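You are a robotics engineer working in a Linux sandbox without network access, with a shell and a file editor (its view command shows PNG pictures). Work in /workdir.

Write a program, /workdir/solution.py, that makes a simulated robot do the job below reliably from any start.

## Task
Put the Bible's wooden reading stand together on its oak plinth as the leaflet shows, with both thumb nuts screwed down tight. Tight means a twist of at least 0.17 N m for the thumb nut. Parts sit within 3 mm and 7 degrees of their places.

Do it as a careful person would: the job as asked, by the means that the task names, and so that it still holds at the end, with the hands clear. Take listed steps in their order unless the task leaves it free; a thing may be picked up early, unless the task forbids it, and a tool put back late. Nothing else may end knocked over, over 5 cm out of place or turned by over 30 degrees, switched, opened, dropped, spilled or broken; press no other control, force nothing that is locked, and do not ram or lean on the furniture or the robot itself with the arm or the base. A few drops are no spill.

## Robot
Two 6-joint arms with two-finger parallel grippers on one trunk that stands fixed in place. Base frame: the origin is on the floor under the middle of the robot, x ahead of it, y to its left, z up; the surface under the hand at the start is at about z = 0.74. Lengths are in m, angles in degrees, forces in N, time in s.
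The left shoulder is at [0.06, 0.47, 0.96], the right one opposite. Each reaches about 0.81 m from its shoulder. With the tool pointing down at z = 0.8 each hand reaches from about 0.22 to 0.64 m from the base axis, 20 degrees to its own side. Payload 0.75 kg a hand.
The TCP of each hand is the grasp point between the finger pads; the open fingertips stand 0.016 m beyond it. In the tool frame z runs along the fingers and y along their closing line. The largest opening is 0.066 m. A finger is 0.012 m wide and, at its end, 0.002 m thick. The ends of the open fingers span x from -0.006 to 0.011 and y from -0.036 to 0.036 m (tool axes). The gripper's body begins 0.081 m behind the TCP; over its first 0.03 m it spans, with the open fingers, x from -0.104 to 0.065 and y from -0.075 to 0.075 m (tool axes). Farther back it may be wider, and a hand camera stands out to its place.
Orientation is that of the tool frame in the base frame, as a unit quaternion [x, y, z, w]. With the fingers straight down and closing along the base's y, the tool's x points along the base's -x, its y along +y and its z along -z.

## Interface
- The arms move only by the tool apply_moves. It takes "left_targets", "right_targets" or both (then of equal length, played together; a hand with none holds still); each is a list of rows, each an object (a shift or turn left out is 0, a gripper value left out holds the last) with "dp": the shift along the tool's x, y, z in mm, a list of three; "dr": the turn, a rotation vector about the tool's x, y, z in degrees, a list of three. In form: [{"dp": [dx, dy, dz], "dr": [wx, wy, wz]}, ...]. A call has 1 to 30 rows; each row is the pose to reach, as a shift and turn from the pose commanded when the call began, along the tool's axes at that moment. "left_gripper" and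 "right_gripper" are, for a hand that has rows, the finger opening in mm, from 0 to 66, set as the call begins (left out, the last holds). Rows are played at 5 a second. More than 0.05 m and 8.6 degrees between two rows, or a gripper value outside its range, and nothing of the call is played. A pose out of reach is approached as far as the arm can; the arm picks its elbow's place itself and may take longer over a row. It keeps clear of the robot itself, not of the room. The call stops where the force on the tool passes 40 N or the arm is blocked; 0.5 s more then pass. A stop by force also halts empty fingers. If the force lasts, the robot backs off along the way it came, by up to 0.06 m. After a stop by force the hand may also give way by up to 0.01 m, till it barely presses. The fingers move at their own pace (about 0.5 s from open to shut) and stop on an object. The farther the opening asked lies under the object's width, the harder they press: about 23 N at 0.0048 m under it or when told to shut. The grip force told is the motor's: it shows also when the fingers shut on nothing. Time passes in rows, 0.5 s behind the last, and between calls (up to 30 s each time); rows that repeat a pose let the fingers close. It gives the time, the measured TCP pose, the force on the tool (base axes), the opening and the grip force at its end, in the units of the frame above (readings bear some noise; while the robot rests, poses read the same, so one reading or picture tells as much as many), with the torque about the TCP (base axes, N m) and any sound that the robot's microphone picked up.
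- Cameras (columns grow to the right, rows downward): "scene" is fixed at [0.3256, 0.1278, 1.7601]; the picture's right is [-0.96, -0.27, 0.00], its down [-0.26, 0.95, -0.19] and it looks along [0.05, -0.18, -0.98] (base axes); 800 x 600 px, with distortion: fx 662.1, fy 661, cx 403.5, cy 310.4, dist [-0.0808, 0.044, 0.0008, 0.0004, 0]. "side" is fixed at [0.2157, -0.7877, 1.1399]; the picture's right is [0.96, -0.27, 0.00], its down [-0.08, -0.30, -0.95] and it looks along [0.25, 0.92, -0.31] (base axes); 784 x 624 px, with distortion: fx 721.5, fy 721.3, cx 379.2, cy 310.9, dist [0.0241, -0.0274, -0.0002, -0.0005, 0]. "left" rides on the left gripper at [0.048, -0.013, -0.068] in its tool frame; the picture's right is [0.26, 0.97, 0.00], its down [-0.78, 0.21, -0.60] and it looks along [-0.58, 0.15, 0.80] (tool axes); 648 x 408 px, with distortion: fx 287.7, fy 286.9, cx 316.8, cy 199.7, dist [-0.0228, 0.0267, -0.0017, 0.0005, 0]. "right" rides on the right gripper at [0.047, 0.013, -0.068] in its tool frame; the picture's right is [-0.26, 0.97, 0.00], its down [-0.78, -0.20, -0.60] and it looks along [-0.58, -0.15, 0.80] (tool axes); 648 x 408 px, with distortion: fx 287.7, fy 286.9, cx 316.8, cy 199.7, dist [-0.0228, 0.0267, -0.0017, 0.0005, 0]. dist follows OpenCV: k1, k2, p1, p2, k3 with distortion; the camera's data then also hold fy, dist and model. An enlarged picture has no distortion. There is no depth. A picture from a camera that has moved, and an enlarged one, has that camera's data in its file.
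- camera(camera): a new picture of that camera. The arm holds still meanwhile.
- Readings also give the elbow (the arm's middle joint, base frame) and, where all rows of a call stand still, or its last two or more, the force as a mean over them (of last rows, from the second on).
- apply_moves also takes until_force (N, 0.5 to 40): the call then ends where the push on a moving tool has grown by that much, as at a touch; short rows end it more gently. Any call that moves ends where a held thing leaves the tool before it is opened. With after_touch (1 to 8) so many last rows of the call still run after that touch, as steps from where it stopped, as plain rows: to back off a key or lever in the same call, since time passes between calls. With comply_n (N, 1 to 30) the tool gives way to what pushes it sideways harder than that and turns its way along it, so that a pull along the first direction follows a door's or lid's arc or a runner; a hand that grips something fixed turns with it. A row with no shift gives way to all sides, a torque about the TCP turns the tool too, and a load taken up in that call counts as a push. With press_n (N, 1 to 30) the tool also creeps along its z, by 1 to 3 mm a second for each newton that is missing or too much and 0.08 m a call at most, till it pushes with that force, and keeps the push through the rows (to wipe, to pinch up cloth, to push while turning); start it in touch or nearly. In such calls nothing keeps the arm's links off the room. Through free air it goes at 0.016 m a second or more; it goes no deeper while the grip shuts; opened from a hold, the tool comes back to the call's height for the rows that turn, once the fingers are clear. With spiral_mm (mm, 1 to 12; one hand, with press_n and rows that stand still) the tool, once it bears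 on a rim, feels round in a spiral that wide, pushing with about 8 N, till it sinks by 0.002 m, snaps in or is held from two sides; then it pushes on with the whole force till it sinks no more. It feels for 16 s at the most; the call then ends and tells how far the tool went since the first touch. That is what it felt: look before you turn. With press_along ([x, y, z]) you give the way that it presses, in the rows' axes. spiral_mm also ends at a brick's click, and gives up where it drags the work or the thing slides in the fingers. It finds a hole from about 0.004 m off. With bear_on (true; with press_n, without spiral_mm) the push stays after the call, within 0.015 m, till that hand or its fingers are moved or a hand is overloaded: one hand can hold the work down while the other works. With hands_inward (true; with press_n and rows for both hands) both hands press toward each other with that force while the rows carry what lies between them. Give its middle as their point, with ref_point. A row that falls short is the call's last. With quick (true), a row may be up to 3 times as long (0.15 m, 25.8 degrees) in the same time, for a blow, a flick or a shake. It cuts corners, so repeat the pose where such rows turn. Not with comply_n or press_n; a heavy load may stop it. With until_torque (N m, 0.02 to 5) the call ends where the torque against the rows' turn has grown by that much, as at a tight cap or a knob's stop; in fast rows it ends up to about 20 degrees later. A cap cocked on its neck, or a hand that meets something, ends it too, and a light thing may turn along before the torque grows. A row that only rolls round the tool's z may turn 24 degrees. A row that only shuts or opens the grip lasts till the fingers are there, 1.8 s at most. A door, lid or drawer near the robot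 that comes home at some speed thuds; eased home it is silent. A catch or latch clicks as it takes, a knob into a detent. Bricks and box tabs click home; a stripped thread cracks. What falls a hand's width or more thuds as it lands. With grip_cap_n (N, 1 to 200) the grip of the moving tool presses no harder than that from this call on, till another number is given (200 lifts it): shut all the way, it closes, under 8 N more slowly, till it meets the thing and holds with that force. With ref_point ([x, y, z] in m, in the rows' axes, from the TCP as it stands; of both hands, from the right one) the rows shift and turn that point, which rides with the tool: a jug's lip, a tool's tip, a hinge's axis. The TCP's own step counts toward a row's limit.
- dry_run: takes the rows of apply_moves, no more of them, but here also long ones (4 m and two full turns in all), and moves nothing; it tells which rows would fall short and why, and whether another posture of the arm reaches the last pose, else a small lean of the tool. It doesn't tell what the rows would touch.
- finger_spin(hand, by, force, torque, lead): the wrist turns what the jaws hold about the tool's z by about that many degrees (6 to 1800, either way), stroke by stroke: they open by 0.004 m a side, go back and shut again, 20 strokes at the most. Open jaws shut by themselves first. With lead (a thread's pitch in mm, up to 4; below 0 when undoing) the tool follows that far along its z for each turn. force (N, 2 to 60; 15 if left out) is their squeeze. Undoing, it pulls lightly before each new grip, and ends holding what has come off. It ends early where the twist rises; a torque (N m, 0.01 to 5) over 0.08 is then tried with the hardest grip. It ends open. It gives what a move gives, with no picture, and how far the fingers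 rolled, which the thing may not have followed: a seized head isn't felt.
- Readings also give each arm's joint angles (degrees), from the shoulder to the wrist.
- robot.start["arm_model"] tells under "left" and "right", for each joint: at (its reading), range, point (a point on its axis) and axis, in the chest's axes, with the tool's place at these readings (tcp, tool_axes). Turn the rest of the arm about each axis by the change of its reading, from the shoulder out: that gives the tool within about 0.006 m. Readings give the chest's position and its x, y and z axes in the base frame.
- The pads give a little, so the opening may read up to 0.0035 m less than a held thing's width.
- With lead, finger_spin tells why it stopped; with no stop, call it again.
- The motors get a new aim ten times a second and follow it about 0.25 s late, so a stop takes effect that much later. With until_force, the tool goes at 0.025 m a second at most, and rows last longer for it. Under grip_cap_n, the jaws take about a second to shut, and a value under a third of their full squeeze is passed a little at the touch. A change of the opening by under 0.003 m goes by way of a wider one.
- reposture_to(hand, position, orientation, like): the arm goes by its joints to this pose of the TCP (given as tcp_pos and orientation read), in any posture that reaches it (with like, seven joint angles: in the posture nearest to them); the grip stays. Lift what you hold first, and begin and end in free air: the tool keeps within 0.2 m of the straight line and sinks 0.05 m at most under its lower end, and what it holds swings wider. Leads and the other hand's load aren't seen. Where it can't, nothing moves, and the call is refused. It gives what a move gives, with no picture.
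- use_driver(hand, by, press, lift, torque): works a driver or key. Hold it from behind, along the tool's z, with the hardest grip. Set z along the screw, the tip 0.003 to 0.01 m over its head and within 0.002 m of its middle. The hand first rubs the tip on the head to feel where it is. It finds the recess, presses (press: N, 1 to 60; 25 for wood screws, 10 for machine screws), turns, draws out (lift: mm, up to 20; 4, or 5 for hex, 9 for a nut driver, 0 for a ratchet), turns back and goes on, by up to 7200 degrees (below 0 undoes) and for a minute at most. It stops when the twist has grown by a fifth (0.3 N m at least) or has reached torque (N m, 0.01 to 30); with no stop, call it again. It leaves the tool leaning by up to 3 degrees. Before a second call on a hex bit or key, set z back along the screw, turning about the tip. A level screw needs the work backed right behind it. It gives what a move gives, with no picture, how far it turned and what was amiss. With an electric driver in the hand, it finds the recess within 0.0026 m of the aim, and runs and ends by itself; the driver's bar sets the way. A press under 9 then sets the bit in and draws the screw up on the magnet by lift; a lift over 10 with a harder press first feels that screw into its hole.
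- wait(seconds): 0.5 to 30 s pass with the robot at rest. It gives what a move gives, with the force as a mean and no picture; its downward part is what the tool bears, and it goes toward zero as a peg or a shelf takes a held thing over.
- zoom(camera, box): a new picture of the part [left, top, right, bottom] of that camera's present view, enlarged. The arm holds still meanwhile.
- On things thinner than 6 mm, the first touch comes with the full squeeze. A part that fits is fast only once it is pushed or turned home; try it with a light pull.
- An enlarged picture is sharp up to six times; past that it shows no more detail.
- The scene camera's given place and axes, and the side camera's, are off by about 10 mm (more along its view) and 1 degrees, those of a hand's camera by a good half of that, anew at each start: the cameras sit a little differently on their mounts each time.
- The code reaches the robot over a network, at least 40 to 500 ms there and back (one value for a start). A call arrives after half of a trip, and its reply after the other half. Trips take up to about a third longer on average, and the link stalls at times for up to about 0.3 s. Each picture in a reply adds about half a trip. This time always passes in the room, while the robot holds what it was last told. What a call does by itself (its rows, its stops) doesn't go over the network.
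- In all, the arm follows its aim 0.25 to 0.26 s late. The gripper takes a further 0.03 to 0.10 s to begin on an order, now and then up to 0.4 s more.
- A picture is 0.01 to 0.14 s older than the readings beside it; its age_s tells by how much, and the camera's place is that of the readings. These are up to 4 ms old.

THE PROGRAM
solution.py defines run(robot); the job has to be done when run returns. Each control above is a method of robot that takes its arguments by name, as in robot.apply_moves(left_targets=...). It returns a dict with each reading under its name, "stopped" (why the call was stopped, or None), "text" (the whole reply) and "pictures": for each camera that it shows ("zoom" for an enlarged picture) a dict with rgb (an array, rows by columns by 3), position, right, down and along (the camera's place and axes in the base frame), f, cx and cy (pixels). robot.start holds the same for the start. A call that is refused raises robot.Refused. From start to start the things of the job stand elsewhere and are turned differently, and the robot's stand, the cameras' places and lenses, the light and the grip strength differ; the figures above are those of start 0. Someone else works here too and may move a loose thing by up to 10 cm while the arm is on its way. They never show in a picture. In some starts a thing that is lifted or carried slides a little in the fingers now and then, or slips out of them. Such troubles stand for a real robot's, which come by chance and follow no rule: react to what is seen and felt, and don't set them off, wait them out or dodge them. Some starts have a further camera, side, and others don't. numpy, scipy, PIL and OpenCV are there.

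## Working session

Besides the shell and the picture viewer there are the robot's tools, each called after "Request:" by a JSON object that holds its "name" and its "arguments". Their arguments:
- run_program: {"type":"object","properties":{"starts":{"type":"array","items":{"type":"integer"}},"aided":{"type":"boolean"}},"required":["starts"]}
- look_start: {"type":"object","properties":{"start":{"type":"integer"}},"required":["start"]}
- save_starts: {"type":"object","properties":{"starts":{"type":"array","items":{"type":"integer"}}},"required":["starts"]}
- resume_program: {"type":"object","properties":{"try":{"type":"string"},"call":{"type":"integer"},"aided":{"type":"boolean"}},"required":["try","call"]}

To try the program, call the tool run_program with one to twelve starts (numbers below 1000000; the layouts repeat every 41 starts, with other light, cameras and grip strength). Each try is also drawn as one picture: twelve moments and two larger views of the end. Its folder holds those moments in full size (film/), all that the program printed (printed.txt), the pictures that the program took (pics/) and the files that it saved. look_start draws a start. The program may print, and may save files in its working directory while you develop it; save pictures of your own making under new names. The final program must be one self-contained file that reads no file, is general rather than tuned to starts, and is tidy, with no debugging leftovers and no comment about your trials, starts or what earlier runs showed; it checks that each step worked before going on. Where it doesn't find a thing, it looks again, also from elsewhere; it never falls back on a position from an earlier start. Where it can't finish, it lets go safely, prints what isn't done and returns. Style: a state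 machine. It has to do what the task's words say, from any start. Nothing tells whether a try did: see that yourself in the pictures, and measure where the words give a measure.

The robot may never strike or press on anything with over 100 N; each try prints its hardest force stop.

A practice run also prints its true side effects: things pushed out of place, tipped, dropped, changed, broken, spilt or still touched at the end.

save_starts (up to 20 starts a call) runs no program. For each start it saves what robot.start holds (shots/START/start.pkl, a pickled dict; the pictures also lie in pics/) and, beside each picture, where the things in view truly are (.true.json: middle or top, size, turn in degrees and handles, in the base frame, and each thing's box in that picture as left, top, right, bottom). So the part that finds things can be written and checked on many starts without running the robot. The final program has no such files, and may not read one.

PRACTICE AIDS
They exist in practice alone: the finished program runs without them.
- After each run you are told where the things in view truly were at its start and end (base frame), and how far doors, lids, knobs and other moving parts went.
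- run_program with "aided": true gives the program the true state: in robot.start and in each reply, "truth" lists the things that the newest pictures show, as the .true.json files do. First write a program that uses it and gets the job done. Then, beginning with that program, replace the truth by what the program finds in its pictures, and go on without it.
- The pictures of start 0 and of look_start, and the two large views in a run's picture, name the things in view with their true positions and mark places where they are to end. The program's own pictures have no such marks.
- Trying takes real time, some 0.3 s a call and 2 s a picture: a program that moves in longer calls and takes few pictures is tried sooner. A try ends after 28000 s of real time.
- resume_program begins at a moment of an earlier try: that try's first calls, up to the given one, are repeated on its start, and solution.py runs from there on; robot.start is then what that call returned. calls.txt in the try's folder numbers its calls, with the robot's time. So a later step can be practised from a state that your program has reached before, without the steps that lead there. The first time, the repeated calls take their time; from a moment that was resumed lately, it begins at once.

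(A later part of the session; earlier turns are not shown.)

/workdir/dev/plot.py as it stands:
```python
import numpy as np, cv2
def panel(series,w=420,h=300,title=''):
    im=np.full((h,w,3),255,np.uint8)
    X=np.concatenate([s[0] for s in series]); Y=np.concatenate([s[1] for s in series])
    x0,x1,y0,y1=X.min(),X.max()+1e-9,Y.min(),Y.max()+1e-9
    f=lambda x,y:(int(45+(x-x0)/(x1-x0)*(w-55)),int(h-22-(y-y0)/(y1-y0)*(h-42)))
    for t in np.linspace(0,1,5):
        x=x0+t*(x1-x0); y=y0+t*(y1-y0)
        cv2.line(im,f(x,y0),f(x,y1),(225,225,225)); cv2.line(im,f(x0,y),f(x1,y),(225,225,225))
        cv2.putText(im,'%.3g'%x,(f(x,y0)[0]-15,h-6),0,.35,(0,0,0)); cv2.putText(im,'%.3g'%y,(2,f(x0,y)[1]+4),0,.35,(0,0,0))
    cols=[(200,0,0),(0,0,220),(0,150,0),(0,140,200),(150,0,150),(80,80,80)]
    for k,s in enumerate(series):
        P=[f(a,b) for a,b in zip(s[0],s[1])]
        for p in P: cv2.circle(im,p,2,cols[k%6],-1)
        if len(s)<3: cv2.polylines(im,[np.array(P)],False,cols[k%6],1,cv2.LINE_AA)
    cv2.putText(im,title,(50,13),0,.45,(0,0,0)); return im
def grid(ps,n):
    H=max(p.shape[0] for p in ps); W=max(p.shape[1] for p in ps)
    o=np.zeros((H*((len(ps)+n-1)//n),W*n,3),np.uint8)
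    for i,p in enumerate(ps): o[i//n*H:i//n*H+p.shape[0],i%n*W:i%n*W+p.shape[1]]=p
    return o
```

```bash
cd /workdir; cat src/h_plan.py
```

```text
# ---------------------------------------------------------------- planning

FINE, NEAR, ROOMY = 3 * MM, 8 * MM, 20 * MM
STAND_FRONT, STAND_TOP = 0.17, 0.835  # the robot's own stand
# One way to have a part in a hand; the tool's pose in the part's frame is way @ grasp.pose.
Hold = namedtuple("Hold", "cost arm grasp way")
# A hold, and what follows it: the goal's pose for the part, or the part's pose in the air and the next hold.
Plan = namedtuple("Plan", "cost hold pose taker")


def hand_points(opening):
    return np.vstack([finger_shape(opening).skin(6 * MM), PALM.skin(12 * MM)])


class Room:
    """The height of all that a hand has to keep clear of, with three widths of margin."""

    def __init__(self, world, without=(), hands=()):
        things = [thing for thing in world.things if thing not in without and (thing.carrier in hands or not thing.held)]
        self.heights = np.maximum(world.clutter.heights, world.relief(things))
        self.heights[CELL_PLACES[..., 0] < STAND_FRONT] = STAND_TOP - TABLE
        self.floor = world.clutter.floor
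        for points in (carry(arm.pose, hand_points(arm.opening)) for arm in hands):
            np.maximum.at(self.heights, cells(points), points[:, 2] - TABLE)
        self.tops = {margin: TABLE + grown(self.heights, round(margin / CELL)) for margin in (FINE, NEAR, ROOMY)}

    def gap(self, points, margin):
        return float(np.min(points[:, 2] - self.tops[margin][cells(points)]))

    def clearance(self):
        """How far each cell of the table is from the nearest thing or edge."""
        return distances(~self.floor | (self.heights > 0))

    def roomy(self, pose, points):
        return self.gap(carry(pose, points), ROOMY) > ROOMY

    def crowding(self, pose, opening):
        """A cost for how near an open hand comes to things on its way in to a pose; infinite where it touches."""
        fingers, palm = finger_shape(opening).skin(6 * MM), PALM.skin(12 * MM)
        for back in (0, 0.02, 0.05):
            there = backed(pose, back)
            if self.gap(carry(there, fingers), FINE) < 1.2 * MM or self.gap(carry(there, palm), NEAR) < NEAR:
                return np.inf
        return float(np.clip(1 - self.gap(carry(pose, palm), ROOMY) / ROOMY, 0, 1.5))


def strain(arm, *poses, least=7 * MM):
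    """A cost for how near these poses take an arm to the ends of its joints; infinite beyond them."""
    cost = 0.0
    for pose in poses:
        joints, spare = arm.reach(pose)
        slacks = np.minimum(joints - LOWEST, HIGHEST - joints) * (1, 2.5, 1, 1, 1, 1)
        slack = min(slacks.min(), joints[4] - 8 * DEG)
        if spare < least or slack < 7 * DEG:
            return np.inf
        cost = max(cost, max(0, 35 * MM - spare) / (15 * MM) + max(0, 25 * DEG - slack) / (20 * DEG))
    return cost


def holds(arm, room, kind, pose, grasps=None, facing=None, least=7 * MM):
    """The ways in which an arm can have a part at a pose, the best first.

    Facing is what its camera should see, and least how much of its length it has to have to spare.
    """
    grasps = kind.grasps if grasps is None else grasps
    tools = pose @ np.array(kind.alike)[:, None] @ np.array([grasp.pose for grasp in grasps])
    wrists = tools[..., :3, 3] - HAND * tools[..., :3, 2]
    near = np.linalg.norm(wrists - arm.shoulder, axis=-1) < UPPER_ARM + FOREARM + 0.02
    found = []
    for i, k in np.argwhere(near & (tools[..., 2, 2] < -0.4) & (np.abs(tools[..., 2, 1]) < 0.6)):
        tool, grasp = tools[i, k], grasps[k]
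        cost = strain(arm, tool, raised(tool, kind.entry + 0.025), backed(tool, 0.06), least=least)
        if cost < np.inf:
            cost += room.crowding(tool, grasp.opening) + grasp.cost + 3 * abs(tool[2, 1]) + 1 + tool[2, 2]
        if facing is not None:
            cost += 0.6 * (1 + tool[:3, 0] @ (facing - tool[:3, 3]) / max(0.08, length(facing - tool[:3, 3])))
        if cost < np.inf:
            found.append(Hold(cost, arm, grasp, kind.alike[i]))
    return sorted(found, key=lambda hold: hold.cost)


def first_holds(world, part):
    """The hold that a part is in, or those in which it can be taken; cramped ones where there are no others."""
    if part.held:
        return [Hold(0.0, part.carrier, part.carrier.grasp.moved_to(inverse(part.local)), np.eye(4))]
    world.clutter.heights[footprint(part.points(), 10 * MM)] = 0
    room = Room(world, without=[part])
    for grasps in (part.kind.grasps, part.kind.cramped_grasps):
        found = [hold for arm in world.arms for hold in holds(arm, room, part.kind, part.pose, grasps)]
        if found:
            break
    return sorted(found, key=lambda hold: hold.cost)


def hands_clear(giver, taker):
    """Whether two holds on one part leave both hands room, also as they open and draw back."""
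    relative = inverse(giver.way @ giver.grasp.pose) @ taker.way @ taker.grasp.pose
    if relative[2, 2] > np.cos(35 * DEG) or length(carry(relative, -0.09 * EZ) + 0.09 * EZ) < 0.1:
        return False
    if PALM.distance(carry(relative, PALM.skin(12 * MM))) < 14 * MM:
        return False
    for first, second, placing in ((giver, taker, relative), (taker, giver, inverse(relative))):
        shut = finger_shape(first.grasp.width)
        for opening, back in ((second.grasp.width, 0), (second.grasp.opening, 0), (second.grasp.opening, 0.02)):
            points = carry(backed(placing, back), finger_shape(opening).skin(6 * MM))
            if shut.distance(points) < 4 * MM or PALM.distance(points) < 12 * MM:
                return False
    return True


def meeting(room, kind, giver, taker):
    """A cost and a pose for a part in the air at which both hands can have it."""
    tools = {hold.arm.side: hold.way @ hold.grasp.pose for hold in (giver, taker)}
    leftward = unit(tools[-1][:3, 2] - tools[1][:3, 2])
    up = -tools[1][:3, 2] - tools[-1][:3, 2]
    up = unit(up) if length(up) > 0.1 else across(leftward)[0]
    local = frame(np.array([np.cross(leftward, up), leftward, up]).T, (tools[1][:3, 3] + tools[-1][:3, 3]) / 2)
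    points = np.vstack([kind.shape.skin(8 * MM)] + [carry(tool, hand_points(WIDE)) for tool in tools.values()])
    options = itertools.product((0, 25, -25, 50, -50, 80, -80, 120, -120, 180), (0, 20, -20), (0, 20, -20),
                                (0.4, 0.34, 0.28), (0.88, 0.93, 0.98, 1.03))
    rated = sorted((abs(pitch) / 50 + (abs(yaw) + abs(bank)) / 40 + 6 * (0.4 - x) + 6 * (z - 0.88), pitch, yaw, bank, x, z)
                   for pitch, yaw, bank, x, z in options)
    best = np.inf, None
    for cost, pitch, yaw, bank, x, z in rated[:400]:
        if cost >= best[0]:
            break
        pose = frame(about_z(yaw * DEG) @ about_y(-pitch * DEG) @ turn(EX * bank * DEG), (x, 0, z)) @ inverse(local)
        for hold in (giver, taker):
            tool = pose @ tools[hold.arm.side]
            cost += strain(hold.arm, tool, backed(tool, 0.1)) if cost < best[0] else 0
        if cost < best[0] and room.roomy(pose, points):
            best = cost, pose
    return best


class Router:
    """Plans how a part gets from one of several holds to its goal, through the other hand where need be."""

    def __init__(self, world, thing, goal):
        self.world, self.kind, self.goal = world, thing.kind, goal
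        self.room = Room(world, without=[thing])
        self.facing = world.all(plinth_kind)[0].pose[:3, 3]

    def endings(self, arm, grasps):
        """For each grasp, the best hold with which the arm can put the part at the goal."""
        if self.kind is nut_kind:
            grasps = [grasp for grasp in grasps if grasp.pose[2, 2] < -np.cos(10 * DEG)]
        found = holds(arm, self.room, self.kind, self.goal, grasps, self.facing, 22 * MM) if grasps else []
        return {hold.grasp: hold for hold in reversed(found)}

    def direct(self, starts):
        plans = []
        for arm in self.world.arms:
            ends = self.endings(arm, list(dict.fromkeys(hold.grasp for hold in starts if hold.arm is arm)))
            plans += [Plan(hold.cost + ends[hold.grasp].cost, hold, ends[hold.grasp].way, None)
                      for hold in starts if hold.arm is arm and hold.grasp in ends]
        return min(plans, key=lambda plan: plan.cost, default=None)

    def passing(self, starts, takers, budget=6000):
        """The cheapest way from one of the starts to one of the takers, whose cost is that of all that follows."""
        starts = list({(hold.arm, hold.grasp): hold for hold in reversed(starts)}.values())
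        pairs = sorted(((start, taker) for start in starts for taker in takers if taker.arm is not start.arm),
                       key=lambda pair: pair[0].cost + pair[1].cost)
        best = Plan(np.inf, None, None, None)
        for start, taker in pairs[:budget]:
            if start.cost + taker.cost + 1 >= best.cost:
                break
            giver = start._replace(way=np.eye(4))
            for way in self.kind.alike[::max(1, len(self.kind.alike) // 16) | 1]:
                if hands_clear(giver, taker._replace(way=way)):
                    cost, pose = meeting(self.room, self.kind, giver, taker._replace(way=way))
                    if start.cost + taker.cost + cost < best.cost:
                        best = Plan(start.cost + taker.cost + cost, start, pose, taker._replace(way=way))
                    if cost < 1:
                        break
        return best if best.hold else None

    def plan(self, starts, passes=2):
        direct = self.direct(starts)
        if not passes or (direct and direct.cost < starts[0].cost + 6):
            return direct
        ends = sorted((hold for arm in self.world.arms for hold in self.endings(arm, self.kind.grasps).values()),
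                      key=lambda hold: hold.cost)
        single = self.passing(starts, ends)
        if direct and (not single or direct.cost < single.cost + 3):
            return direct
        if single or passes < 2:
            return single
        middles = [Hold(grasp.cost, arm, grasp, np.eye(4)) for arm in self.world.arms
                   for grasp in sorted(self.kind.grasps, key=lambda grasp: grasp.cost)[::3]]
        onward = (self.passing([middle], ends, 12) for middle in middles)
        return self.passing(starts, [plan.hold._replace(cost=plan.cost) for plan in onward if plan])


def resting_place(world, thing, starts, keep_free):
    """A plan and a free place on the table to lay a part down at; at worst it is set down as it is."""
    rest = max(thing.kind.rests, key=lambda rest: rest[2, :3] @ thing.pose[2, :3])
    as_it_is = frame(thing.pose[:3, :3], EZ * (thing.pose[2, 3] - thing.points()[:, 2].min()))
    plan, spot = free_spot(world, thing, rest, starts, keep_free)
    return (plan, spot) if plan or not thing.held else free_spot(world, thing, as_it_is, starts, keep_free)


def free_spot(world, thing, rest, starts, keep_free):
    """A plan and a place, handy for the right arm, at which a part can rest in this way."""
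    room = Room(world, without=[thing])
    clearance = np.minimum(room.clearance(), distances(keep_free) + 12 * MM) * ~keep_free
    places = CELL_PLACES[90:280:8, 60:560:8].reshape(-1, 2)
    options = []
    for arm in {hold.arm for hold in starts}:
        ranges = [np.linalg.norm(places - each.shoulder[:2], axis=1) for each in (world.right, arm)]
        costs = (40 * np.maximum(ranges[0] - 0.5, 0) + 40 * np.maximum(0.33 - ranges[0], 0)
                 + 20 * np.maximum(ranges[1] - 0.54, 0) + 2 * np.linalg.norm(places - thing.pose[:2, 3], axis=1))
        for yaw in np.arange(0, 180, 30) * DEG if thing.kind is not nut_kind else [0]:
            outline = carry(spin(EZ, yaw) @ rest, thing.shape.skin(12 * MM))[:, None, :2]
            spare = clearance[cells(places + outline)].min(1)
            marks = np.where(spare > 10 * MM, costs + 150 * np.maximum(0.028 - spare, 0), np.inf)
            options += [(marks[k], arm, flat_pose(*places[k], TABLE, yaw) @ rest)
                        for k in np.argsort(marks)[:24:3] if marks[k] < np.inf]
    plain = [grasp for grasp in thing.kind.grasps if grasp.cost < 0.8 and thing.kind is not side_kind]
    best = np.inf, None, None
    for cost, arm, pose in sorted(options, key=lambda option: option[0]):
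        if cost >= best[0] - starts[0].cost:
            break
        cost += min((hold.cost for hold in holds(world.right, room, thing.kind, pose, plain)), default=6) if plain else 0
        mine = [hold for hold in starts if hold.arm is arm]
        ends = holds(arm, room, thing.kind, pose, list(dict.fromkeys(hold.grasp for hold in mine))[:12])
        ends = {hold.grasp: hold for hold in reversed(ends)}
        for hold in mine:
            if hold.grasp in ends and cost + hold.cost + ends[hold.grasp].cost < best[0]:
                total = cost + hold.cost + ends[hold.grasp].cost
                best = total, Plan(total, hold, ends[hold.grasp].way, None), pose
    return best[1:]


def stretch(arm, plinth):
    """How far out an arm has to work, fingers down, on a plinth at this pose."""
    spots = [(x, y, 0) for x, y in STUDS] + [(x, y + dy, 0) for x, y in SLOTS for dy in (0, 45)]
    return np.linalg.norm(carry(plinth, np.array(spots) * MM)[:, :2] - arm.shoulder[:2], axis=1).max()


def way_of_plinth(world):
    """A hold and the poses by which to slide the plinth into the right arm's reach, and the floor that takes."""
    arm, plinth = world.right, world.all(plinth_kind)[0]
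    loose = [thing for thing in world.things if thing.carrier in (None, plinth) and thing.kind in NEEDED]
    room = Room(world, without=loose)
    clearance = room.clearance()
    outline = plinth.points(10 * MM)
    outline = outline[outline[:, 2] < TABLE + 2 * MM]
    at_start = clearance[cells(outline)].min()

    def swept(corners):
        return np.vstack([np.linspace(a, b, 2 + int(length(b - a) / 0.008)) for a, b in zip(corners, corners[1:])])

    def passable(steps):
        gone = np.linalg.norm(steps, axis=1)
        return np.all(clearance[cells(outline + steps[:, None])].min(0) > np.minimum(0.02, at_start + 0.2 * gone) - 3 * MM)

    moves = [np.array([x, y, 0]) for x in np.arange(-0.28, 0.05, 0.01) for y in np.arange(-0.32, 0.1, 0.01)]
    moves = [move for move in moves if clearance[cells(outline + move)].min() > 0.017]
    costs = [100 * max(0, stretch(arm, shift(*move) @ plinth.pose) - 0.535) + 3 * length(move)
             + 30 * max(0, 0.035 - clearance[cells(outline + move)].min()) for move in moves]
    starts = holds(arm, room, plinth_kind, plinth.pose)
    for k in np.argsort(costs)[:300]:
        for via in (moves[k] / 2, moves[k] * (0.7, 0.2, 0), moves[k] * EX, moves[k] * EY):
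            steps = swept([ORIGIN, via, moves[k]])
            if not passable(steps):
                continue
            poses = [shift(*move) @ plinth.pose for move in (via, moves[k])]
            for hold in starts:
                tools = [shift(*step) @ plinth.pose @ hold.grasp.pose for step in steps[::4]]
                if strain(arm, *tools) + sum(room.crowding(tool, hold.grasp.opening) for tool in tools) < np.inf:
                    floor = footprint((outline + steps[:, None]).reshape(-1, 3), 0.02)
                    return hold, poses, floor | footprint(outline + moves[k], 0.035)
    return None
```

```bash
cd /workdir; cat src/i_moves.py
```

```text
# ------------------------------------------------------------------- moves

class Trouble(Exception):
    """A step did not come out as it should."""


class Hands:
    """The moves of the job, each guided by the hand's camera and checked."""

    def __init__(self, world):
        self.world = world

    def gripped(self, arm):
        """Whether the fingers have shut on something of the width that their grasp is meant for."""
        return -5 * MM < arm.opening - arm.grasp.width < 3.5 * MM

    def expect(self, arm, stopped=None):
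        load = self.world.load(arm)
        if load and arm.opening < 3 * MM:
            raise Trouble(f"the {load.kind.name} has left the {arm.name} hand")
        if stopped:
            raise Trouble(f"the {arm.name} arm was {stopped}")

    def move(self, arm, pose, pace=0.5, **options):
        self.expect(arm, arm.move(pose, pace, **options))

    def see(self, arm, thing, above=False, again=False):
        """Looks at a thing. One that has been seen just before may now be out of sight, but not gainsaid."""
        self.world.look(arm, thing, above)
        shown = any(each.shown for each in [thing] + self.world.riders(thing))
        if not (shown or thing.carrier is arm or (again and not thing.gainsaid)):
            raise Trouble(f"the {arm.name} camera does not show the {thing.kind.name} where it should be")

    def travel(self, arm, target, opening=None, stay_up=False):
        """Goes to a pose: up till there is room, across, and down."""
        world, load = self.world, self.world.load(arm)
        room = Room(world, hands=[world.other(arm)])
        points = hand_points(max(arm.opening, opening or 0))
        if load:
            points = np.vstack([points, carry(load.local, load.shape.skin(8 * MM))])

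        def above(pose):
            heights = [raised(pose, height) for height in np.arange(0, 0.3, 0.01)]
            return next((each for each in heights if room.roomy(each, points)), pose)

        rise, end = above(arm.pose), above(target)
        first, last = arm.joints_for(rise), arm.joints_for(end)
        count = 2 + int(np.abs(last - first)[:5].max() / (1.5 * DEG) + abs(last - first)[5] / (8 * DEG))
        crossing, up = np.linspace(first, last, count), np.array([0, -1, 0, 0, 1, 0]) * DEG
        lifts = np.array([next((lift for lift in range(30) if room.gap(carry(arm.pose_at(joints + lift * up), points), ROOMY)
                                > 0.8 * ROOMY), 30) for joints in crossing])
        offsets = np.abs(np.subtract.outer(np.arange(count), np.arange(count)))
        lifts = (lifts - np.maximum(offsets - 3, 0)).max(1)
        if apart(arm.pose, arm.pose_at(first + lifts[0] * up))[0] > 5 * MM:
            self.expect(arm, arm.follow(arm.straight(rise) + [first + lifts[0] * up], 0.6))
        self.expect(arm, arm.follow(crossing + np.outer(lifts, up), 0.8 if load else 1.0, opening=opening))
        if apart(arm.pose, target)[0] > 8 * MM and not stay_up:
            self.move(arm, target, 0.6)

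    def retire(self, arm):
        """Takes an empty hand out of the way and out of sight; one with a load only rises clear."""
        if self.world.load(arm):
            self.travel(arm, arm.pose, stay_up=True)
        elif apart(arm.pose, arm.rest)[0] > 0.03:
            self.travel(arm, arm.rest)

    def home_in(self, arm, pose, tolerance, tries=3):
        """Repeats the aim at a pose till the soft joints have come that near to it."""
        for _ in range(tries):
            if length(arm.pose[:3, 3] - pose[:3, 3]) < tolerance:
                break
            self.expect(arm, arm.play([arm.joints_for(pose)] * 2))

    def approach(self, thing, hold, distance=0.06):
        """Brings the open hand in front of a hold on a thing, and looks at it."""
        self.travel(hold.arm, backed(thing.pose @ hold.way @ hold.grasp.pose, distance), hold.grasp.opening)
        self.see(hold.arm, thing)

    def close_on(self, thing, hold):
        """Goes in to a hold on a thing and shuts the hand; gives the thing's pose in the hand."""
        arm, tool = hold.arm, hold.way @ hold.grasp.pose
        self.move(arm, backed(thing.pose @ tool, 0.022), 0.4)
        self.see(arm, thing, again=True)
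        self.move(arm, backed(thing.pose @ tool, 0.008), 0.4)
        for back in (0.004, 0.001):
            self.expect(arm, arm.play([arm.joints_for(backed(thing.pose @ tool, back))] * 2))
        self.home_in(arm, thing.pose @ tool, 1.8 * MM, 2)
        if apart(arm.pose, thing.pose @ tool)[0] > 5 * MM:
            raise Trouble(f"the {arm.name} hand does not get to the {thing.kind.name}")
        arm.grasp = hold.grasp
        arm.grip(0)
        if not self.gripped(arm):
            raise Trouble(f"the {arm.name} hand has not got the {thing.kind.name}")
        off = inverse(thing.pose @ tool) @ arm.pose
        return inverse(hold.grasp.pose @ frame(turn(turn_vector(off[:3, :3]) * EY), off[:3, 3] * (1, 0, 1)))

    def ease(self, arm):
        """Takes the push off whatever the hand bears on."""
        arm.play([arm.joints] * 2, 0)

    def let_go(self, arm, back=0.05):
        self.ease(arm)
        arm.grip(arm.grasp.opening)
        arm.grasp = None
        self.move(arm, backed(arm.pose, back), 0.3)

    def pick(self, thing, hold):
        local = self.close_on(thing, hold)
        thing.carrier, thing.local, thing.freedom = hold.arm, local, IN_HAND
        self.move(hold.arm, raised(hold.arm.pose, thing.kind.entry + 0.015), 0.2)
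        self.see(hold.arm, thing)

    def hand_over(self, thing, pose, taker):
        giver = thing.carrier
        self.travel(giver, pose @ inverse(thing.local))
        self.see(giver, thing)
        self.approach(thing, taker, 0.08)
        local = self.close_on(thing, taker)
        thing.carrier, thing.local = taker.arm, local
        self.let_go(giver, 0.09)
        taker.arm.grip(0)
        self.expect(taker.arm)
        self.retire(giver)
        self.see(taker.arm, thing)

    def lower(self, thing, goal, heights, learn=0.0):
        """Leads a held part through these heights over its goal; tells at what height it ended."""
        arm = thing.carrier
        path = [arm.joints_for(raised(goal, height) @ inverse(thing.local)) for height in heights]
        self.expect(arm, arm.play(path + path[-1:], learn))
        return thing.pose[2, 3] - goal[2, 3]

    def lay_down(self, thing, goal):
        arm = thing.carrier
        self.travel(arm, raised(goal, 0.02) @ inverse(thing.local))
        self.see(arm, thing)
        self.lower(thing, goal, (0.012, 0.008), 0.6)
        for height in np.arange(4, -12, -3) * MM:
            if self.lower(thing, goal, [height]) > height + 3 * MM:
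                break
        flat = flat_pose(*thing.pose[:2, 3], goal[2, 3], heading((thing.pose @ inverse(goal))[:3, 0]))
        thing.carrier, thing.local, thing.freedom = None, flat @ frame(goal[:3, :3]), ON_TABLE
        self.let_go(arm)
        self.see(arm, thing)

    def insert(self, thing, plinth, seat):
        """Puts a held part down into its seat on the plinth, and tries anew where it does not go in."""
        arm, entry = thing.carrier, thing.kind.entry
        self.travel(arm, raised(plinth.pose @ seat, entry + 0.02) @ inverse(thing.local))
        self.see(arm, plinth, thing.kind.seen_from_above)
        for aside in np.array([(0, 0), (0, 0), (1.2, 0), (-0.6, 1), (-0.6, -1)]) * MM:
            self.move(arm, raised(plinth.pose @ seat, entry + 0.009) @ inverse(thing.local), 0.3)
            self.see(arm, plinth, thing.kind.seen_from_above, again=True)
            goal = shift(*aside) @ plinth.pose @ seat
            for height in (6, 4.5, 3, 2.5, 2, 2):
                self.lower(thing, goal, [entry + height * MM], 0.6)
                if height <= 3 and length(thing.pose[:2, 3] - goal[:2, 3]) < 0.7 * MM:
                    break
            if self.sink(thing, goal):
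                self.world.find_in_hand(arm, self.world.hand_view(arm))
                if misfit(thing, shift(*(thing.pose - goal)[:2, 3]) @ goal) < 1.6:
                    return
            self.move(arm, raised(arm.pose, goal[2, 3] + entry + 0.009 - thing.pose[2, 3]), 0.25)
        raise Trouble(f"the {thing.kind.name} does not go into its place")

    def sink(self, thing, goal):
        """Lowers a part from just over its seat, feeling for the way in where it lands on the rim."""
        entry = thing.kind.entry
        inside = max(0.4 * entry, 2.2 * MM)
        for top in np.arange(entry + 2 * MM, 0, -7 * MM):
            bottom = max(top - 7 * MM, -2.5 * MM)
            height = self.lower(thing, goal, np.linspace(top, bottom, 4)[1:])
            if height > max(bottom + 3 * MM, inside) and thing.kind is not nut_kind:
                self.lower(thing, goal, [height - MM])
                thing.carrier.feel_in(7, 3.5)
                self.expect(thing.carrier)
                return thing.pose[2, 3] - goal[2, 3] < inside
        return self.lower(thing, goal, (-3 * MM, -4 * MM)) < inside

    def slide(self, plinth, hold, poses):
        """Pinches the plinth's end and draws it over the table through these poses."""
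        arm, tool = hold.arm, hold.way @ hold.grasp.pose
        self.approach(plinth, hold)
        self.close_on(plinth, hold)
        height = arm.pose[2, 3]
        for pose in poses:
            target = pose @ tool
            target[2, 3] = height
            start, count = arm.pose, 1 + int(apart(arm.pose, target)[0] / 0.05)
            for k in range(count):
                before = arm.pose
                self.move(arm, between(start, target, (k + 1) / count), 0.25)
                plinth.put(shift(*(arm.pose - before)[:2, 3]) @ plinth.pose)
                self.see(arm, plinth, above=True)
        self.let_go(arm)
        self.see(arm, plinth, above=True)

    def screw(self, arm, nut, seat):
        """Turns a nut that sits on its stud down stroke by stroke; gives the twist that it ends with."""
        grasp, plinth = nut_kind.grasps[0], nut.carrier
        start, end = 165 * DEG * arm.side, -165 * DEG * arm.side
        nut.local, twist = raised(seat, max(0.0, nut.local[2, 3] - seat[2, 3])), 0.0
        for stroke in range(12):
            self.expect(arm, arm.roll(start))
            if stroke % 2 == 0:
                self.see(arm, nut)
            height = max(0.0, nut.local[2, 3] - seat[2, 3])
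            centred = frame(DOWN, (plinth.pose @ raised(seat, height) @ grasp.pose)[:3, 3])
            joints = np.r_[arm.joints_for(centred)[:5], start]
            for _ in range(3):
                if apart(arm.pose, arm.pose_at(joints))[0] > 1.5 * MM:
                    self.expect(arm, arm.play([joints] * 2))
            arm.grasp = grasp
            arm.grip(0)
            if not self.gripped(arm):
                raise Trouble("the fingers do not find the thumb nut")
            if arm.roll(end, 0.9 * MM, (23 if height > 4 * MM else 12) * DEG, until_torque=0.16):
                twist = max(twist, self.tighten(arm, end))
            nut.local = raised(nut.local, -min(0.9 * MM, height))
            arm.grip(0.036)
            if twist > TIGHT:
                break
        self.let_go(arm, 0.03)
        return twist

    def tighten(self, arm, end):
        """Turns on in small steps till the twist is ample or the pads slip; gives the most that it reached."""
        readings, peak = [0.0], 0.0
        while peak < AMPLE and len(readings) < 26 and abs(arm.joints[5]) < abs(end) + 8 * DEG:
            arm.roll(arm.command[5] - arm.side * (3 if readings[-1] < 0.05 else 1.2) * DEG)
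            readings.append(arm.twist)
            peak = max(peak, np.mean(readings[-2:]))
        return peak - WRIST_FRICTION


# Twists in N m: what the job asks with a margin, the reading to stop at, and the wrist's own share in it.
TIGHT, AMPLE, WRIST_FRICTION = 0.21, 0.37, 0.06


def misfit(thing, goal):
    """How far a part is from its goal, with 1 for 3 mm or 5 degrees."""
    off, middle = inverse(goal) @ thing.pose, thing.shape.skin().mean(0)
    axis = {nut_kind: EZ, peg_kind: EZ, rail_kind: EX}.get(thing.kind)
    if axis is None:
        angle = min(apart(way, off)[1] for way in thing.kind.alike)
    else:
        cosine = axis @ off[:3, :3] @ axis
        angle = np.arccos(np.clip(abs(cosine) if thing.kind is rail_kind else cosine, -1, 1))
    return max(length(carry(off, middle) - middle) / (3 * MM), angle / (5 * DEG))
```

```bash
cd /workdir; cat src/j_job.py; cat dev/go.sh dev/build.sh dev/lg.sh; cat dev/aid.py
```

```text
# ------------------------------------------------------- the state machine

TRIES = 7
# Where the hands look from (side, x, y): always at the start, and also when something is missing.
LOOKOUTS = [(1, 0.36, 0.2), (1, 0.36, 0.52), (-1, 0.36, -0.15), (-1, 0.3, -0.42)]
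MORE_LOOKOUTS = [(-1, 0.23, -0.12), (1, 0.23, 0.15), (1, 0.47, 0.2), (-1, 0.47, -0.2), (-1, 0.23, -0.35)]
ON_STUD = ((0.5, 0.5, 3), (1, 1, 0))
LET_GO = ((1.3, 1.3, 1.3), (1.5, 1.5, 1.5))
SEATED = ((0.6, 0.6, 0.6), (0.6, 0.6, 0.4))


class Job:
    """Each state is a method that does one thing and gives the next state."""

    def __init__(self, robot):
        self.world = World(robot)
        self.hands = Hands(self.world)
        self.seated = {}
        self.step = self.part = self.goal = self.plan = self.spot = self.way = None
        self.keep_free = np.zeros(MAP_SIZE, bool)
        self.troubles = self.picks = self.inspections = 0
        self.reason = None

    def run(self, state):
        while state:
            try:
                state = state()
            except (Trouble, self.world.robot.Refused) as trouble:
                print("Trouble:", trouble)
                self.troubles, self.reason = self.troubles + 1, trouble
                state = [*[self.recover] * TRIES, self.give_up, self.withdraw, self.report][self.troubles]

    @property
    def plinth(self):
        if self.world.missing(plinth_kind):
            raise Trouble("the plinth is not to be found")
        return self.world.all(plinth_kind)[0]

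    def wake(self):
        for arm in self.world.arms:
            arm.follow([arm.joints_for(raised(arm.pose, max(0, 1.03 - arm.pose[2, 3]))), arm.joints_for(arm.rest)])
        return self.survey

    def survey(self):
        world = self.world
        Finder(world, world.scene_view()).take_stock()
        anchors = world.all(plinth_kind) + world.all(block_kind)
        if anchors:
            world.calibrate_scene(anchors)
        views = [(world.scene, world.hiding())] + [self.look_out(*place) for place in LOOKOUTS]
        views += [self.look_out(*place) for place in MORE_LOOKOUTS if any(map(world.missing, NEEDED))]
        for view, hiding in views:
            world.clutter.carve(view, world.things, hiding)
        return self.make_way

    def look_out(self, side, x, y):
        """Looks for what is missing with a hand's camera; gives the view and what hid things in it."""
        world = self.world
        arm = world.left if side > 0 else world.right
        self.hands.retire(world.other(arm))
        self.hands.travel(arm, frame(DOWN, (x, y, 1.0)))
        if arm.mat is None and not world.calibrate(arm):
            print(f"The {arm.name} camera's place on its mount is taken as told.")
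        for radius in (70, 24):
            world.look(arm, radius=radius)
        Finder(world, world.view, arm).take_stock()
        return world.view, world.hiding(arm)

    def make_way(self):
        """Plans the plinth's way into reach, and has the loose parts that lie on it moved aside."""
        world = self.world
        if stretch(world.right, self.plinth.pose) < 0.555:
            self.keep_free = footprint(self.plinth.points(), 0.03)
            return self.choose
        self.way = way_of_plinth(world)
        if not self.way:
            raise Trouble("there is no free way for the plinth")
        self.keep_free, self.goal = self.way[2], None
        in_way = [thing for thing in world.things if thing.kind not in HOLDERS and (
            thing.held or (thing.carrier is None and self.keep_free[cells(thing.points())].any()))]
        self.part = max(in_way, default=None, key=lambda thing: (
            thing.held, len(first_holds(world, thing)) > 0, thing.pose[0, 3]))
        return self.route if self.part else self.slide

    def slide(self):
        self.hands.retire(self.world.left)
        self.hands.slide(self.plinth, *self.way[:2])
        self.progress()
        return self.make_way

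    def choose(self):
        """Takes the leaflet's next step and the part for it."""
        self.step = next((k for k in range(len(STEPS)) if k not in self.seated), None)
        if self.step is None:
            return self.inspect
        kind, seat = STEPS[self.step]
        parts = [thing for thing in self.world.all(kind) if thing not in self.seated.values()]
        there = next((thing for thing in parts if not thing.held and min(
            misfit(thing, self.plinth.pose @ place) for each, place in plinth_kind.seats
            if each is kind and apart(place, seat)[0] < 0.01) < 1.3), None)
        held = next((thing for thing in self.world.things if thing.held), None)
        if held and (there or held.kind is not kind or self.troubles == 3):
            self.part, self.goal = held, None
        elif not parts:
            self.world.decoys.clear()
            raise Trouble(f"the {kind.name} is not to be found")
        elif there:
            self.part = there
            there.attach(self.plinth, ON_STUD if kind is nut_kind else SEATED)
            return self.screw if kind is nut_kind else self.check
        else:
            self.goal = raised(seat, NUT_TRAVEL) if kind is nut_kind else seat
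            self.part = held or min(parts, key=self.effort)
        return self.route

    def effort(self, part):
        distance = apart(part.pose, self.plinth.pose @ self.goal)[0]
        return min((hold.cost for hold in first_holds(self.world, part)), default=100) + 10 * distance

    def route(self):
        """Decides what is next for the part: into a hand, into the other, onto the table or into its seat."""
        world, part = self.world, self.part
        starts = first_holds(world, part)
        if not starts:
            raise Trouble(f"no hand can get at the {part.kind.name}")
        plan = spot = None
        if self.goal is not None:
            upright = part.kind is ledge_kind or (part.kind is nut_kind and part.pose[2, 2] > 0.3)
            plan = Router(world, part, self.plinth.pose @ self.goal).plan(starts, 0 if upright else 2)
        if not plan and part.held and self.plan and self.plan.hold.grasp is part.carrier.grasp:
            plan, spot = self.plan, self.spot
        if not plan:
            plan, spot = resting_place(world, part, starts, self.keep_free)
        if not plan:
            raise Trouble(f"there is no way on for the {part.kind.name}")
        self.plan, self.spot = plan, spot
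        if not part.held:
            return self.approach
        return self.hand_over if self.plan.taker else self.insert if self.spot is None else self.lay_down

    def approach(self):
        world, part, arm = self.world, self.part, self.plan.hold.arm
        planned = part.pose
        self.hands.retire(world.other(arm))
        self.hands.approach(part, self.plan.hold)
        if part.kind is nut_kind and not Finder(world, world.view, arm).prove(part):
            raise Trouble("what seemed to be a thumb nut is none")
        part.proved = True
        distance, angle = apart(planned, part.pose)
        return self.pick if distance < 8 * MM and angle < 8 * DEG else self.route

    def pick(self):
        self.picks += 1
        if self.picks > 3 * TRIES:
            raise Trouble(f"the {self.part.kind.name} gets no nearer to its place")
        self.hands.pick(self.part, self.plan.hold)
        return self.route

    def hand_over(self):
        self.hands.hand_over(self.part, self.plan.pose, self.plan.taker)
        return self.route

    def lay_down(self):
        self.hands.lay_down(self.part, self.spot @ self.plan.pose)
        return self.make_way

    def insert(self):
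        part, arm = self.part, self.part.carrier
        self.hands.insert(part, self.plinth, self.goal @ self.plan.pose)
        part.attach(self.plinth, ON_STUD if part.kind is nut_kind else LET_GO)
        part.local = self.goal @ self.plan.pose
        if part.kind is nut_kind:
            self.hands.ease(arm)
            arm.grip(0.036)
            arm.grasp = None
            return self.screw
        self.hands.let_go(arm)
        self.hands.see(arm, part, above=True)
        return self.check

    def screw(self):
        world, nut = self.world, self.part
        tool = frame(DOWN, nut.pose[:3, 3] + nut_kind.grasps[0].pose[:3, 3])
        arm = min(world.arms, key=lambda arm: length(arm.shoulder - tool[:3, 3]))
        if length(arm.pose[:3, 3] - tool[:3, 3]) > 0.01 or arm.pose[2, 2] > -np.cos(5 * DEG):
            self.hands.retire(world.other(arm))
            self.hands.travel(arm, raised(tool, 0.03), 0.04)
            self.hands.see(arm, nut)
            self.hands.move(arm, frame(DOWN, nut.pose[:3, 3] + nut_kind.grasps[0].pose[:3, 3]), 0.3)
        twist = self.hands.screw(arm, nut, STEPS[self.step][1])
        self.hands.see(arm, nut)
        if twist < TIGHT:
            raise Trouble(f"the thumb nut takes a twist of only {twist:.2f} N m")
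        print(f"The thumb nut is tight at {twist:.2f} N m.")
        return self.check

    def check(self):
        part, seat = self.part, STEPS[self.step][1]
        if misfit(part, self.plinth.pose @ seat) > 1.3:
            raise Trouble(f"the {part.kind.name} does not sit in its place")
        part.freedom, self.seated[self.step] = SEATED, part
        self.progress()
        return self.choose

    def progress(self):
        self.troubles = self.picks = 0

    def inspect(self):
        """Takes the hands away and looks at the whole stand from above."""
        for arm in self.world.arms:
            self.hands.retire(arm)
        self.world.scene_view()
        self.world.look(None, self.plinth)
        gone = next(filter(self.is_gone, self.seated.values()), None)
        if gone and self.inspections < 3:
            self.inspections += 1
            raise Trouble(f"the {gone.kind.name} has left its place")
        self.seated = {k: part for k, part in self.seated.items() if not self.is_gone(part)}
        return self.report

    def is_gone(self, part):
        """Whether the last look has shown that a part is not where it was."""
        if part not in self.seated.values():
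            return part.seen > 12 and not part.shown
        screwed = part.kind in (ledge_kind, nut_kind) and 1 in self.seated
        return not screwed and part.seen > 12 and (part.support < 0.33 or part.colour < 0.25)

    def recover(self):
        """Lets go of all but a part that is still in the hand, and gets the hands clear."""
        world, self.plan = self.world, None
        for arm in world.arms:
            if world.load(arm) and arm.opening < 3 * MM:
                world.forget(world.load(arm))
        for arm in sorted(world.arms, key=lambda arm: world.load(arm) is not None):
            if arm.grasp and not world.load(arm):
                self.hands.let_go(arm)
            self.hands.retire(arm)
            if world.load(arm):
                world.find_in_hand(arm, world.hand_view(arm))
        if self.part and not self.part.held and self.part not in self.seated.values():
            world.forget(self.part)
            world.decoys += [self.part] * (self.part.kind is nut_kind and not self.part.proved)
        return self.search

    def search(self):
        """Checks the place of each thing from above, and finds those that are gone, if need be by the hands' cameras."""
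        world = self.world
        finder = Finder(world, world.scene_view())
        for thing in [thing for thing in world.things if thing.carrier is None]:
            if not world.look(None, thing) and thing.seen > 12 and thing.kind in HOLDERS and finder.follow(thing):
                world.look(None, thing)
            for each in [thing] + world.riders(thing):
                if self.is_gone(each) and each.kind not in HOLDERS:
                    world.forget(each)
        finder.take_stock()
        for side, x, y in LOOKOUTS + MORE_LOOKOUTS:
            if any(map(world.missing, NEEDED)) and not world.load(world.left if side > 0 else world.right):
                self.look_out(side, x, y)
        self.seated = {k: part for k, part in self.seated.items() if part in world.things}
        return self.make_way

    def give_up(self):
        """Lays down what is still held, and takes the hands away."""
        self.recover()
        for arm in self.world.arms:
            part = self.world.load(arm)
            if part:
                plan, spot = resting_place(self.world, part, first_holds(self.world, part), np.zeros(MAP_SIZE, bool))
                if plan:
                    self.hands.lay_down(part, spot @ plan.pose)
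        return self.withdraw

    def withdraw(self):
        for arm in self.world.arms:
            self.hands.retire(arm)
        return self.report

    def report(self):
        undone = [STEPS[k][0].name for k in range(len(STEPS)) if k not in self.seated]
        print(f"Not done: {', '.join(undone)} ({self.reason})." if undone else "The reading stand is together.")


def run(robot):
    job = Job(robot)
    job.run(job.wake)
#!/bin/bash
# usage: go.sh "main args"
cat > /workdir/solution.py <<F
import sys; sys.path.insert(0,'/workdir/dev')
from aid import *
def run(robot):
    main(robot,$1)
F
#!/bin/bash
cat /workdir/src/[a-z]_*.py > /workdir/solution.py; python3 -m py_compile /workdir/solution.py && wc -l /workdir/solution.py
#!/bin/bash
# lg.sh RUN from to [kinds to keep] : condensed log
python3 - "$@" <<'P'
import sys,re,glob
a,b=int(sys.argv[2]),int(sys.argv[3]); keep=sys.argv[4].split(',') if len(sys.argv)>4 else None
for l in open(glob.glob('/workdir/runs/%s*/log.txt'%sys.argv[1])[0]):
    m=re.search(r'[#L](\d+)',l)
    if not m or not a<=int(m.group(1))<=b or re.search(r'== .* (route|choose|count)',l): continue
    if keep: l=re.sub(r' (PL|le|nu|si|ra|pe|BL|CR)\d+:[\d./]+(\([-\d ]+\))?',lambda m:m.group(0) if m.group(1) in keep else '',l)
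    l=re.sub(r'press_n=\S+ spiral_mm=\S+ press_along=\[.*?\]','SPIRAL',l); l=re.sub(r'the \w+ tool went since the first touch:','went',l); l=re.sub(r'(left|right)_gripper','g',l)
    print(re.sub(r' +',' ',l.strip())[:200])
P
from lib import *
import time,gzip,io,traceback
KINDS=[plinth_kind,ledge_kind,nut_kind,side_kind,rail_kind,peg_kind,block_kind,cradle_kind]
SHAPES=[k.shape for k in KINDS]+[PALM,LINK]
TN={plinth_kind:'oak plinth'}
AB={plinth_kind:'PL',ledge_kind:'le',nut_kind:'nu',side_kind:'si',rail_kind:'ra',peg_kind:'pe',block_kind:'BL',cradle_kind:'CR'}
SHOTS=[]; LOG=[None]; PICS=[True]
def log(*a):
    if LOG[0] is None: LOG[0]=open('log.txt','a')
    print(*a,file=LOG[0],flush=True)
class Counted:
    def __init__(s,robot,n=0): s.r=robot; s.n=n; s.start=robot.start; s.Refused=robot.Refused; s.truth=robot.start.get('truth'); s.t=robot.start.get('time_s',0)
    def __getattr__(s,k):
        f=getattr(s.r,k)
        def g(**a):
            s.n+=1
            try: r=f(**a)
            except s.Refused as e: log('   #%d REFUSED'%s.n,k,e); raise
            if r.get('truth'): s.truth=r['truth']
            if k in('camera','zoom'): SHOTS.append(r['pictures'])
            s.t=r.get('time_s',s.t)
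            if k not in('camera','zoom'):
                h=[x for x in('left','right') if x+'_targets' in a or a.get('hand')==x]
                extra=[l for l in r['text'].split('\n') if not l.startswith(('left_','right_','chest','time_s','truth')) and l.strip() and 'allow a turn' not in l and 'stops so far' not in l]
                o=' '.join('%s %s F%s o%.1f'%(x[0],(np.array(r[x+'_tcp_pos'])/MM).round(1),np.round(r[x+'_wrist_force']).astype(int),r[x+'_opening']/MM)+(' tz%.2f'%r[x+'_wrist_torque'][2]) for x in h)
                log('   #%d %.0fs'%(s.n,s.t),'n%d'%len(a.get(h[0]+'_targets',[])) if h else '',o,*['%s=%s'%(q,np.round(v,2)) for q,v in a.items() if not q.endswith('targets') and q!='hand'],' | '.join(extra).replace('; the commanded pose is now the measured one','')[:260])
            return r
        return g
def mid(kind):
    p=np.vstack([s[-1] for s in kind.shape.solids]); return (p.min(0)+p.max(0))/2
def true_of(w,t):
    c=carry(t.pose,mid(t.kind)); T=[x for x in (w.robot.truth or []) if x['name']==TN.get(t.kind,t.kind.name)]
    if T:
        x=min(T,key=lambda x:length(c-x['centre'])); return x,(c-x['centre'])/MM
    return None,None
def tell(w,t):
    o='%s%d:%.2f/%.1f'%(AB[t.kind],t.seen,t.support,t.colour); x,d=true_of(w,t)
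    if x: o+='(%.0f %.0f %.0f)'%tuple(d)
    return o
_look=World.look
def look(w,arm,target=None,*a,**k):
    SHOTS.clear(); before=dumps(w,(w,arm,target,a,k),True) if PICS[0] else None
    t0=time.time(); r=_look(w,arm,target,*a,**k); n=w.robot.n
    if PICS[0]: pickle.dump((before,[{c:dict(p,rgb=cv2.imencode('.png',p['rgb'],[16,1])[1]) for c,p in x.items()} for x in SHOTS],w.robot.truth),open('K%04d.pk'%n,'wb'))
    if PICS[0]:
        for i,s in enumerate(w.sights): cv2.imwrite('L%04d%s.jpg'%(n,'' if i==0 else 'z'),overlay(*s,S=1.5 if i==0 else 1.2),[1,80])
    log('  L%d'%n,arm.name[0] if arm else 'S','ok' if r else 'NO','%.1fs'%(time.time()-t0),' '.join(tell(w,t) for t in w.things if t.seen>5 or t is target),*['HOLD '+desc(inverse(t.local)) for t in w.things if t.carrier is arm and arm])
    return r
World.look=look
_match=World.match
def match(w,arm,views,*a):
    global fit
    _fit=fit.__globals__['fit']
    def spy(sights,*b): w.sights=sights; return _fit(sights,*b)
    fit.__globals__['fit']=spy
    try: return _match(w,arm,views,*a)
    finally: _fit.__globals__['fit']=_fit
World.match=match
def dumps(w,what,slim=False):
    class P(pickle.Pickler):
        def persistent_id(s,o):
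            if o is w.robot: return 'robot'
            if isinstance(o,Shape): return 's%d'%SHAPES.index(o) if o in SHAPES else None
            if isinstance(o,Kind): return 'k%d'%KINDS.index(o)
            if isinstance(o,np.ndarray) and o.ndim>=2 and o.shape[:2] in((600,800),(408,648)): return 'none'
            if isinstance(o,dict) and 'pictures' in o and o['pictures']: return 'empty'
            if slim and isinstance(o,Clutter): return 'none'
    sights=w.__dict__.pop('sights',None); f=io.BytesIO(); P(f).dump(what); w.sights=sights
    return gzip.compress(f.getvalue(),1)
def loads(robot,data):
    class U(pickle.Unpickler):
        def persistent_load(s,k): return robot if k=='robot' else None if k in('none','empty') else (SHAPES if k[0]=='s' else KINDS)[int(k[1:])]
        def find_class(s,m,n): return KeyError if n=='Refused' else super().find_class(m,n)
    return U(io.BytesIO(gzip.decompress(data))).load()
def save(job,name,state): open(name+'.ck','wb').write(dumps(job.world,(job,job.world.robot.n,state)))
def relook(run,n,go=True):
    before,shots,tr=pickle.load(open(glob.glob('/workdir/runs/%s*/K%04d.pk'%(run,n))[0],'rb'))
    class R:
        Refused=KeyError; truth=tr
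        def camera(s,**k): return {'pictures':{c:dict(p,rgb=cv2.imdecode(p['rgb'],1)) for c,p in shots.pop(0).items()}}
        zoom=camera
    r=R(); r.n=n; w,arm,target,a,k=loads(r,before); PICS[0]=False; LOG[0]=sys.stdout
    if go: w.look(arm,target,*a,**k)
    return w,arm,target
def restore(robot,f):
    robot=Counted(robot)
    job,robot.n,state=loads(robot,open(glob.glob('/workdir/runs/%s*/c%04d*.ck'%(f[0],f[1]))[0],'rb').read())
    fresh=Job(robot)
    for a,b in((job,fresh),(job.world,fresh.world),(job.hands,fresh.hands),*zip(job.world.arms,fresh.world.arms)):
        for k,v in b.__dict__.items(): a.__dict__.setdefault(k,v)
    for arm in job.world.arms:
        if arm.reply is None: arm.reply=robot.start
        if arm.name+'_tcp_pos' in robot.start and length(arm.read[:3,3]-robot.start[arm.name+'_tcp_pos'])>.006: print('ARM DIFFERS'); arm.take(robot.start); arm.forget_command()
    return job,state
def hd(h):
    return '%s[%s t%d c%.1f]'%(h.arm.name[0],' '.join('%d'%x for x in carry(h.grasp.pose,(.0035,0,.008))/MM),np.degrees(np.arccos(-h.grasp.pose[2,2])),h.cost)
class Halt(BaseException): pass
def instrument(job,until,most):
    count=[0]; T0=time.time()
    def wrap_state(name):
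        f=getattr(Job,name)
        def g(self):
            w=self.world; n=w.robot.n
            if name not in('route','choose','check','report') and not glob.glob('c%04d*'%n): save(self,'c%04d_%s'%(n,name),name)
            o='== #%d %.0fs/%.0fs %s %s'%(n,w.robot.t,time.time()-T0,name,AB[self.part.kind] if self.part else '')
            if name=='approach': o+=' '+hd(self.plan.hold)
            if name=='hand_over': o+=' '+hd(self.plan.taker)+' at '+desc(self.plan.pose)
            log(o); count[0]+=1
            if until(self,name) or count[0]>most: print('HALT',o); raise Halt
            try: return f(self)
            except (Trouble,w.robot.Refused) as e: log('!! #%d TROUBLE'%w.robot.n,e); print('#%d %s:'%(w.robot.n,name),end=' '); raise
        g.__name__=name; setattr(Job,name,g)
    for name in STATES:
        if hasattr(Job,name): wrap_state(name)
STATES='withdraw approach wake survey make_way slide choose route pick hand_over lay_down insert screw check inspect recover give_up report reseat search'.split()
def main(robot,resume=None,skip=(),until=lambda job,name:False,most=400,state=None,pics=True):
    PICS[0]=pics
    if resume: job,st=restore(robot,resume)
    else: job,st=Job(Counted(robot)),'wake'
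    for k in skip: job.seated[k]=Thing(STEPS[k][0],np.eye(4))
    instrument(job,until,most)
    try: job.run(getattr(job,state or st))
    except Halt: pass
    return job
def err(arm,T): d=difference(arm.pose,T); return '%s %s F%s o%.1f'%((d[:3]/MM).round(1),(d[3:]/DEG).round(1),arm.reply[arm.name+'_wrist_force'],arm.opening/MM)
```

```bash
cd /workdir/runs/033_start3; cat printed.txt; ls; ls pics | wc -l; ls pics | grep -v json | awk -F_ '$1>=540 && $1<=880' | tr '\n' ' '; sed -n 555,640p calls.txt | cut -c1-200
```

```text
The thumb nut is tight at 0.45 N m.
The thumb nut is tight at 0.31 N m.
Trouble: the round rail does not go into its place
Trouble: the round rail does not go into its place
The reading stand is together.
calls.txt
film
film.png
pics
printed.txt
solution.py
432
543_right.png 544_zoom.png 548_right.png 550_right.png 558_right.png 563_right.png 564_zoom.png 566_right.png 567_zoom.png 581_right.png 582_zoom.png 594_right.png 595_zoom.png 608_right.png 609_zoom.png 623_right.png 624_zoom.png 635_right.png 636_scene.png 637_zoom.png 638_zoom.png 639_zoom.png 643_right.png 644_zoom.png 646_right.png 647_zoom.png 661_right.png 662_zoom.png 674_right.png 677_right.png 678_zoom.png 687_right.png 690_right.png 691_zoom.png 699_right.png 702_right.png 703_zoom.png 711_right.png 715_right.png 716_scene.png 717_zoom.png 718_zoom.png 719_zoom.png 723_right.png 724_zoom.png 726_right.png 727_zoom.png 736_right.png 739_right.png 740_zoom.png 753_right.png 756_right.png 757_zoom.png 766_right.png 770_right.png 771_zoom.png 775_left.png 777_left.png 783_left.png 786_left.png 788_right.png 790_right.png 801_right.png 805_right.png 807_right.png 814_right.png 818_right.png 819_zoom.png 823_left.png 825_left.png 832_left.png 835_left.png 837_right.png 839_right.png 849_right.png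 852_right.png 854_right.png 861_right.png 865_right.png 866_zoom.png 870_scene.png 871_zoom.png 555 841.6 s apply_moves
556 842.8 s apply_moves
557 842.9 s camera
558 843.1 s zoom
559 845.0 s apply_moves
560 846.0 s apply_moves
561 847.1 s apply_moves
562 848.1 s apply_moves
563 849.1 s apply_moves
564 850.5 s apply_moves
565 851.9 s apply_moves
566 853.3 s apply_moves
567 854.3 s apply_moves
568 862.1 s apply_moves
569 863.5 s apply_moves
570 864.8 s apply_moves
571 864.9 s camera
572 865.0 s zoom
573 867.0 s apply_moves
574 868.0 s apply_moves
575 869.0 s apply_moves
576 870.4 s apply_moves
577 871.8 s apply_moves
578 872.8 s apply_moves
579 884.2 s apply_moves
580 885.6 s apply_moves
581 887.1 s apply_moves
582 888.1 s apply_moves
583 888.2 s camera
584 888.4 s camera
585 888.6 s zoom
586 889.4 s zoom
587 889.8 s zoom
588 891.2 s apply_moves
589 892.2 s apply_moves
590 893.2 s apply_moves
591 893.3 s camera
592 893.5 s zoom
593 895.8 s apply_moves
594 895.9 s camera
595 896.0 s zoom
596 898.2 s apply_moves
597 899.2 s apply_moves
598 900.3 s apply_moves
599 901.3 s apply_moves
600 902.3 s apply_moves
601 903.3 s apply_moves
602 904.7 s apply_moves
603 906.1 s apply_moves
604 907.5 s apply_moves
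605 908.5 s apply_moves
606 916.5 s apply_moves
607 918.0 s apply_moves
608 919.2 s apply_moves
609 919.3 s camera
610 919.4 s zoom
611 921.5 s apply_moves
612 922.5 s apply_moves
613 923.5 s apply_moves
614 924.5 s apply_moves
615 925.6 s apply_moves
616 926.6 s apply_moves
617 928.0 s apply_moves
618 929.4 s apply_moves
619 930.4 s apply_moves
620 936.9 s apply_moves
621 937.0 s camera
622 939.2 s apply_moves
623 940.4 s apply_moves
624 940.5 s camera
625 940.7 s zoom
626 942.7 s apply_moves
627 943.7 s apply_moves
628 944.7 s apply_moves
629 946.1 s apply_moves
630 947.5 s apply_moves
631 949.0 s apply_moves
632 950.4 s apply_moves
633 951.6 s apply_moves
634 951.7 s camera
635 953.5 s apply_moves
636 954.7 s apply_moves
637 954.8 s camera
638 955.0 s zoom
639 957.1 s apply_moves
640 958.2 s apply_moves
```

```bash
cd /workdir/runs/033_start3/pics; python3 ../../../dev/m.py -2 757_zoom.png 766_right.png 770_right.png 771_zoom.png; cat ../../../dev/m.py
```

```text
import sys,cv2; sys.path.insert(0,'/workdir/dev')
from plot import grid
a=sys.argv[1:]; n=2; W=780
if a[0].startswith('-'): n=int(a.pop(0)[1:]); W=1560//n
ims=[cv2.imread(f if '.' in f else 'L%04d%s.jpg'%(int(f.rstrip('z')),'z'*f.endswith('z'))) for f in a]
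ims=[cv2.resize(i,(W,W*i.shape[0]//i.shape[1]),interpolation=cv2.INTER_AREA) for i in ims]
for i,f in zip(ims,a): cv2.putText(i,f[-22:],(5,18),0,.6,(0,255,255),2)
cv2.imwrite('/tmp/m.png',grid(ims,n))
```

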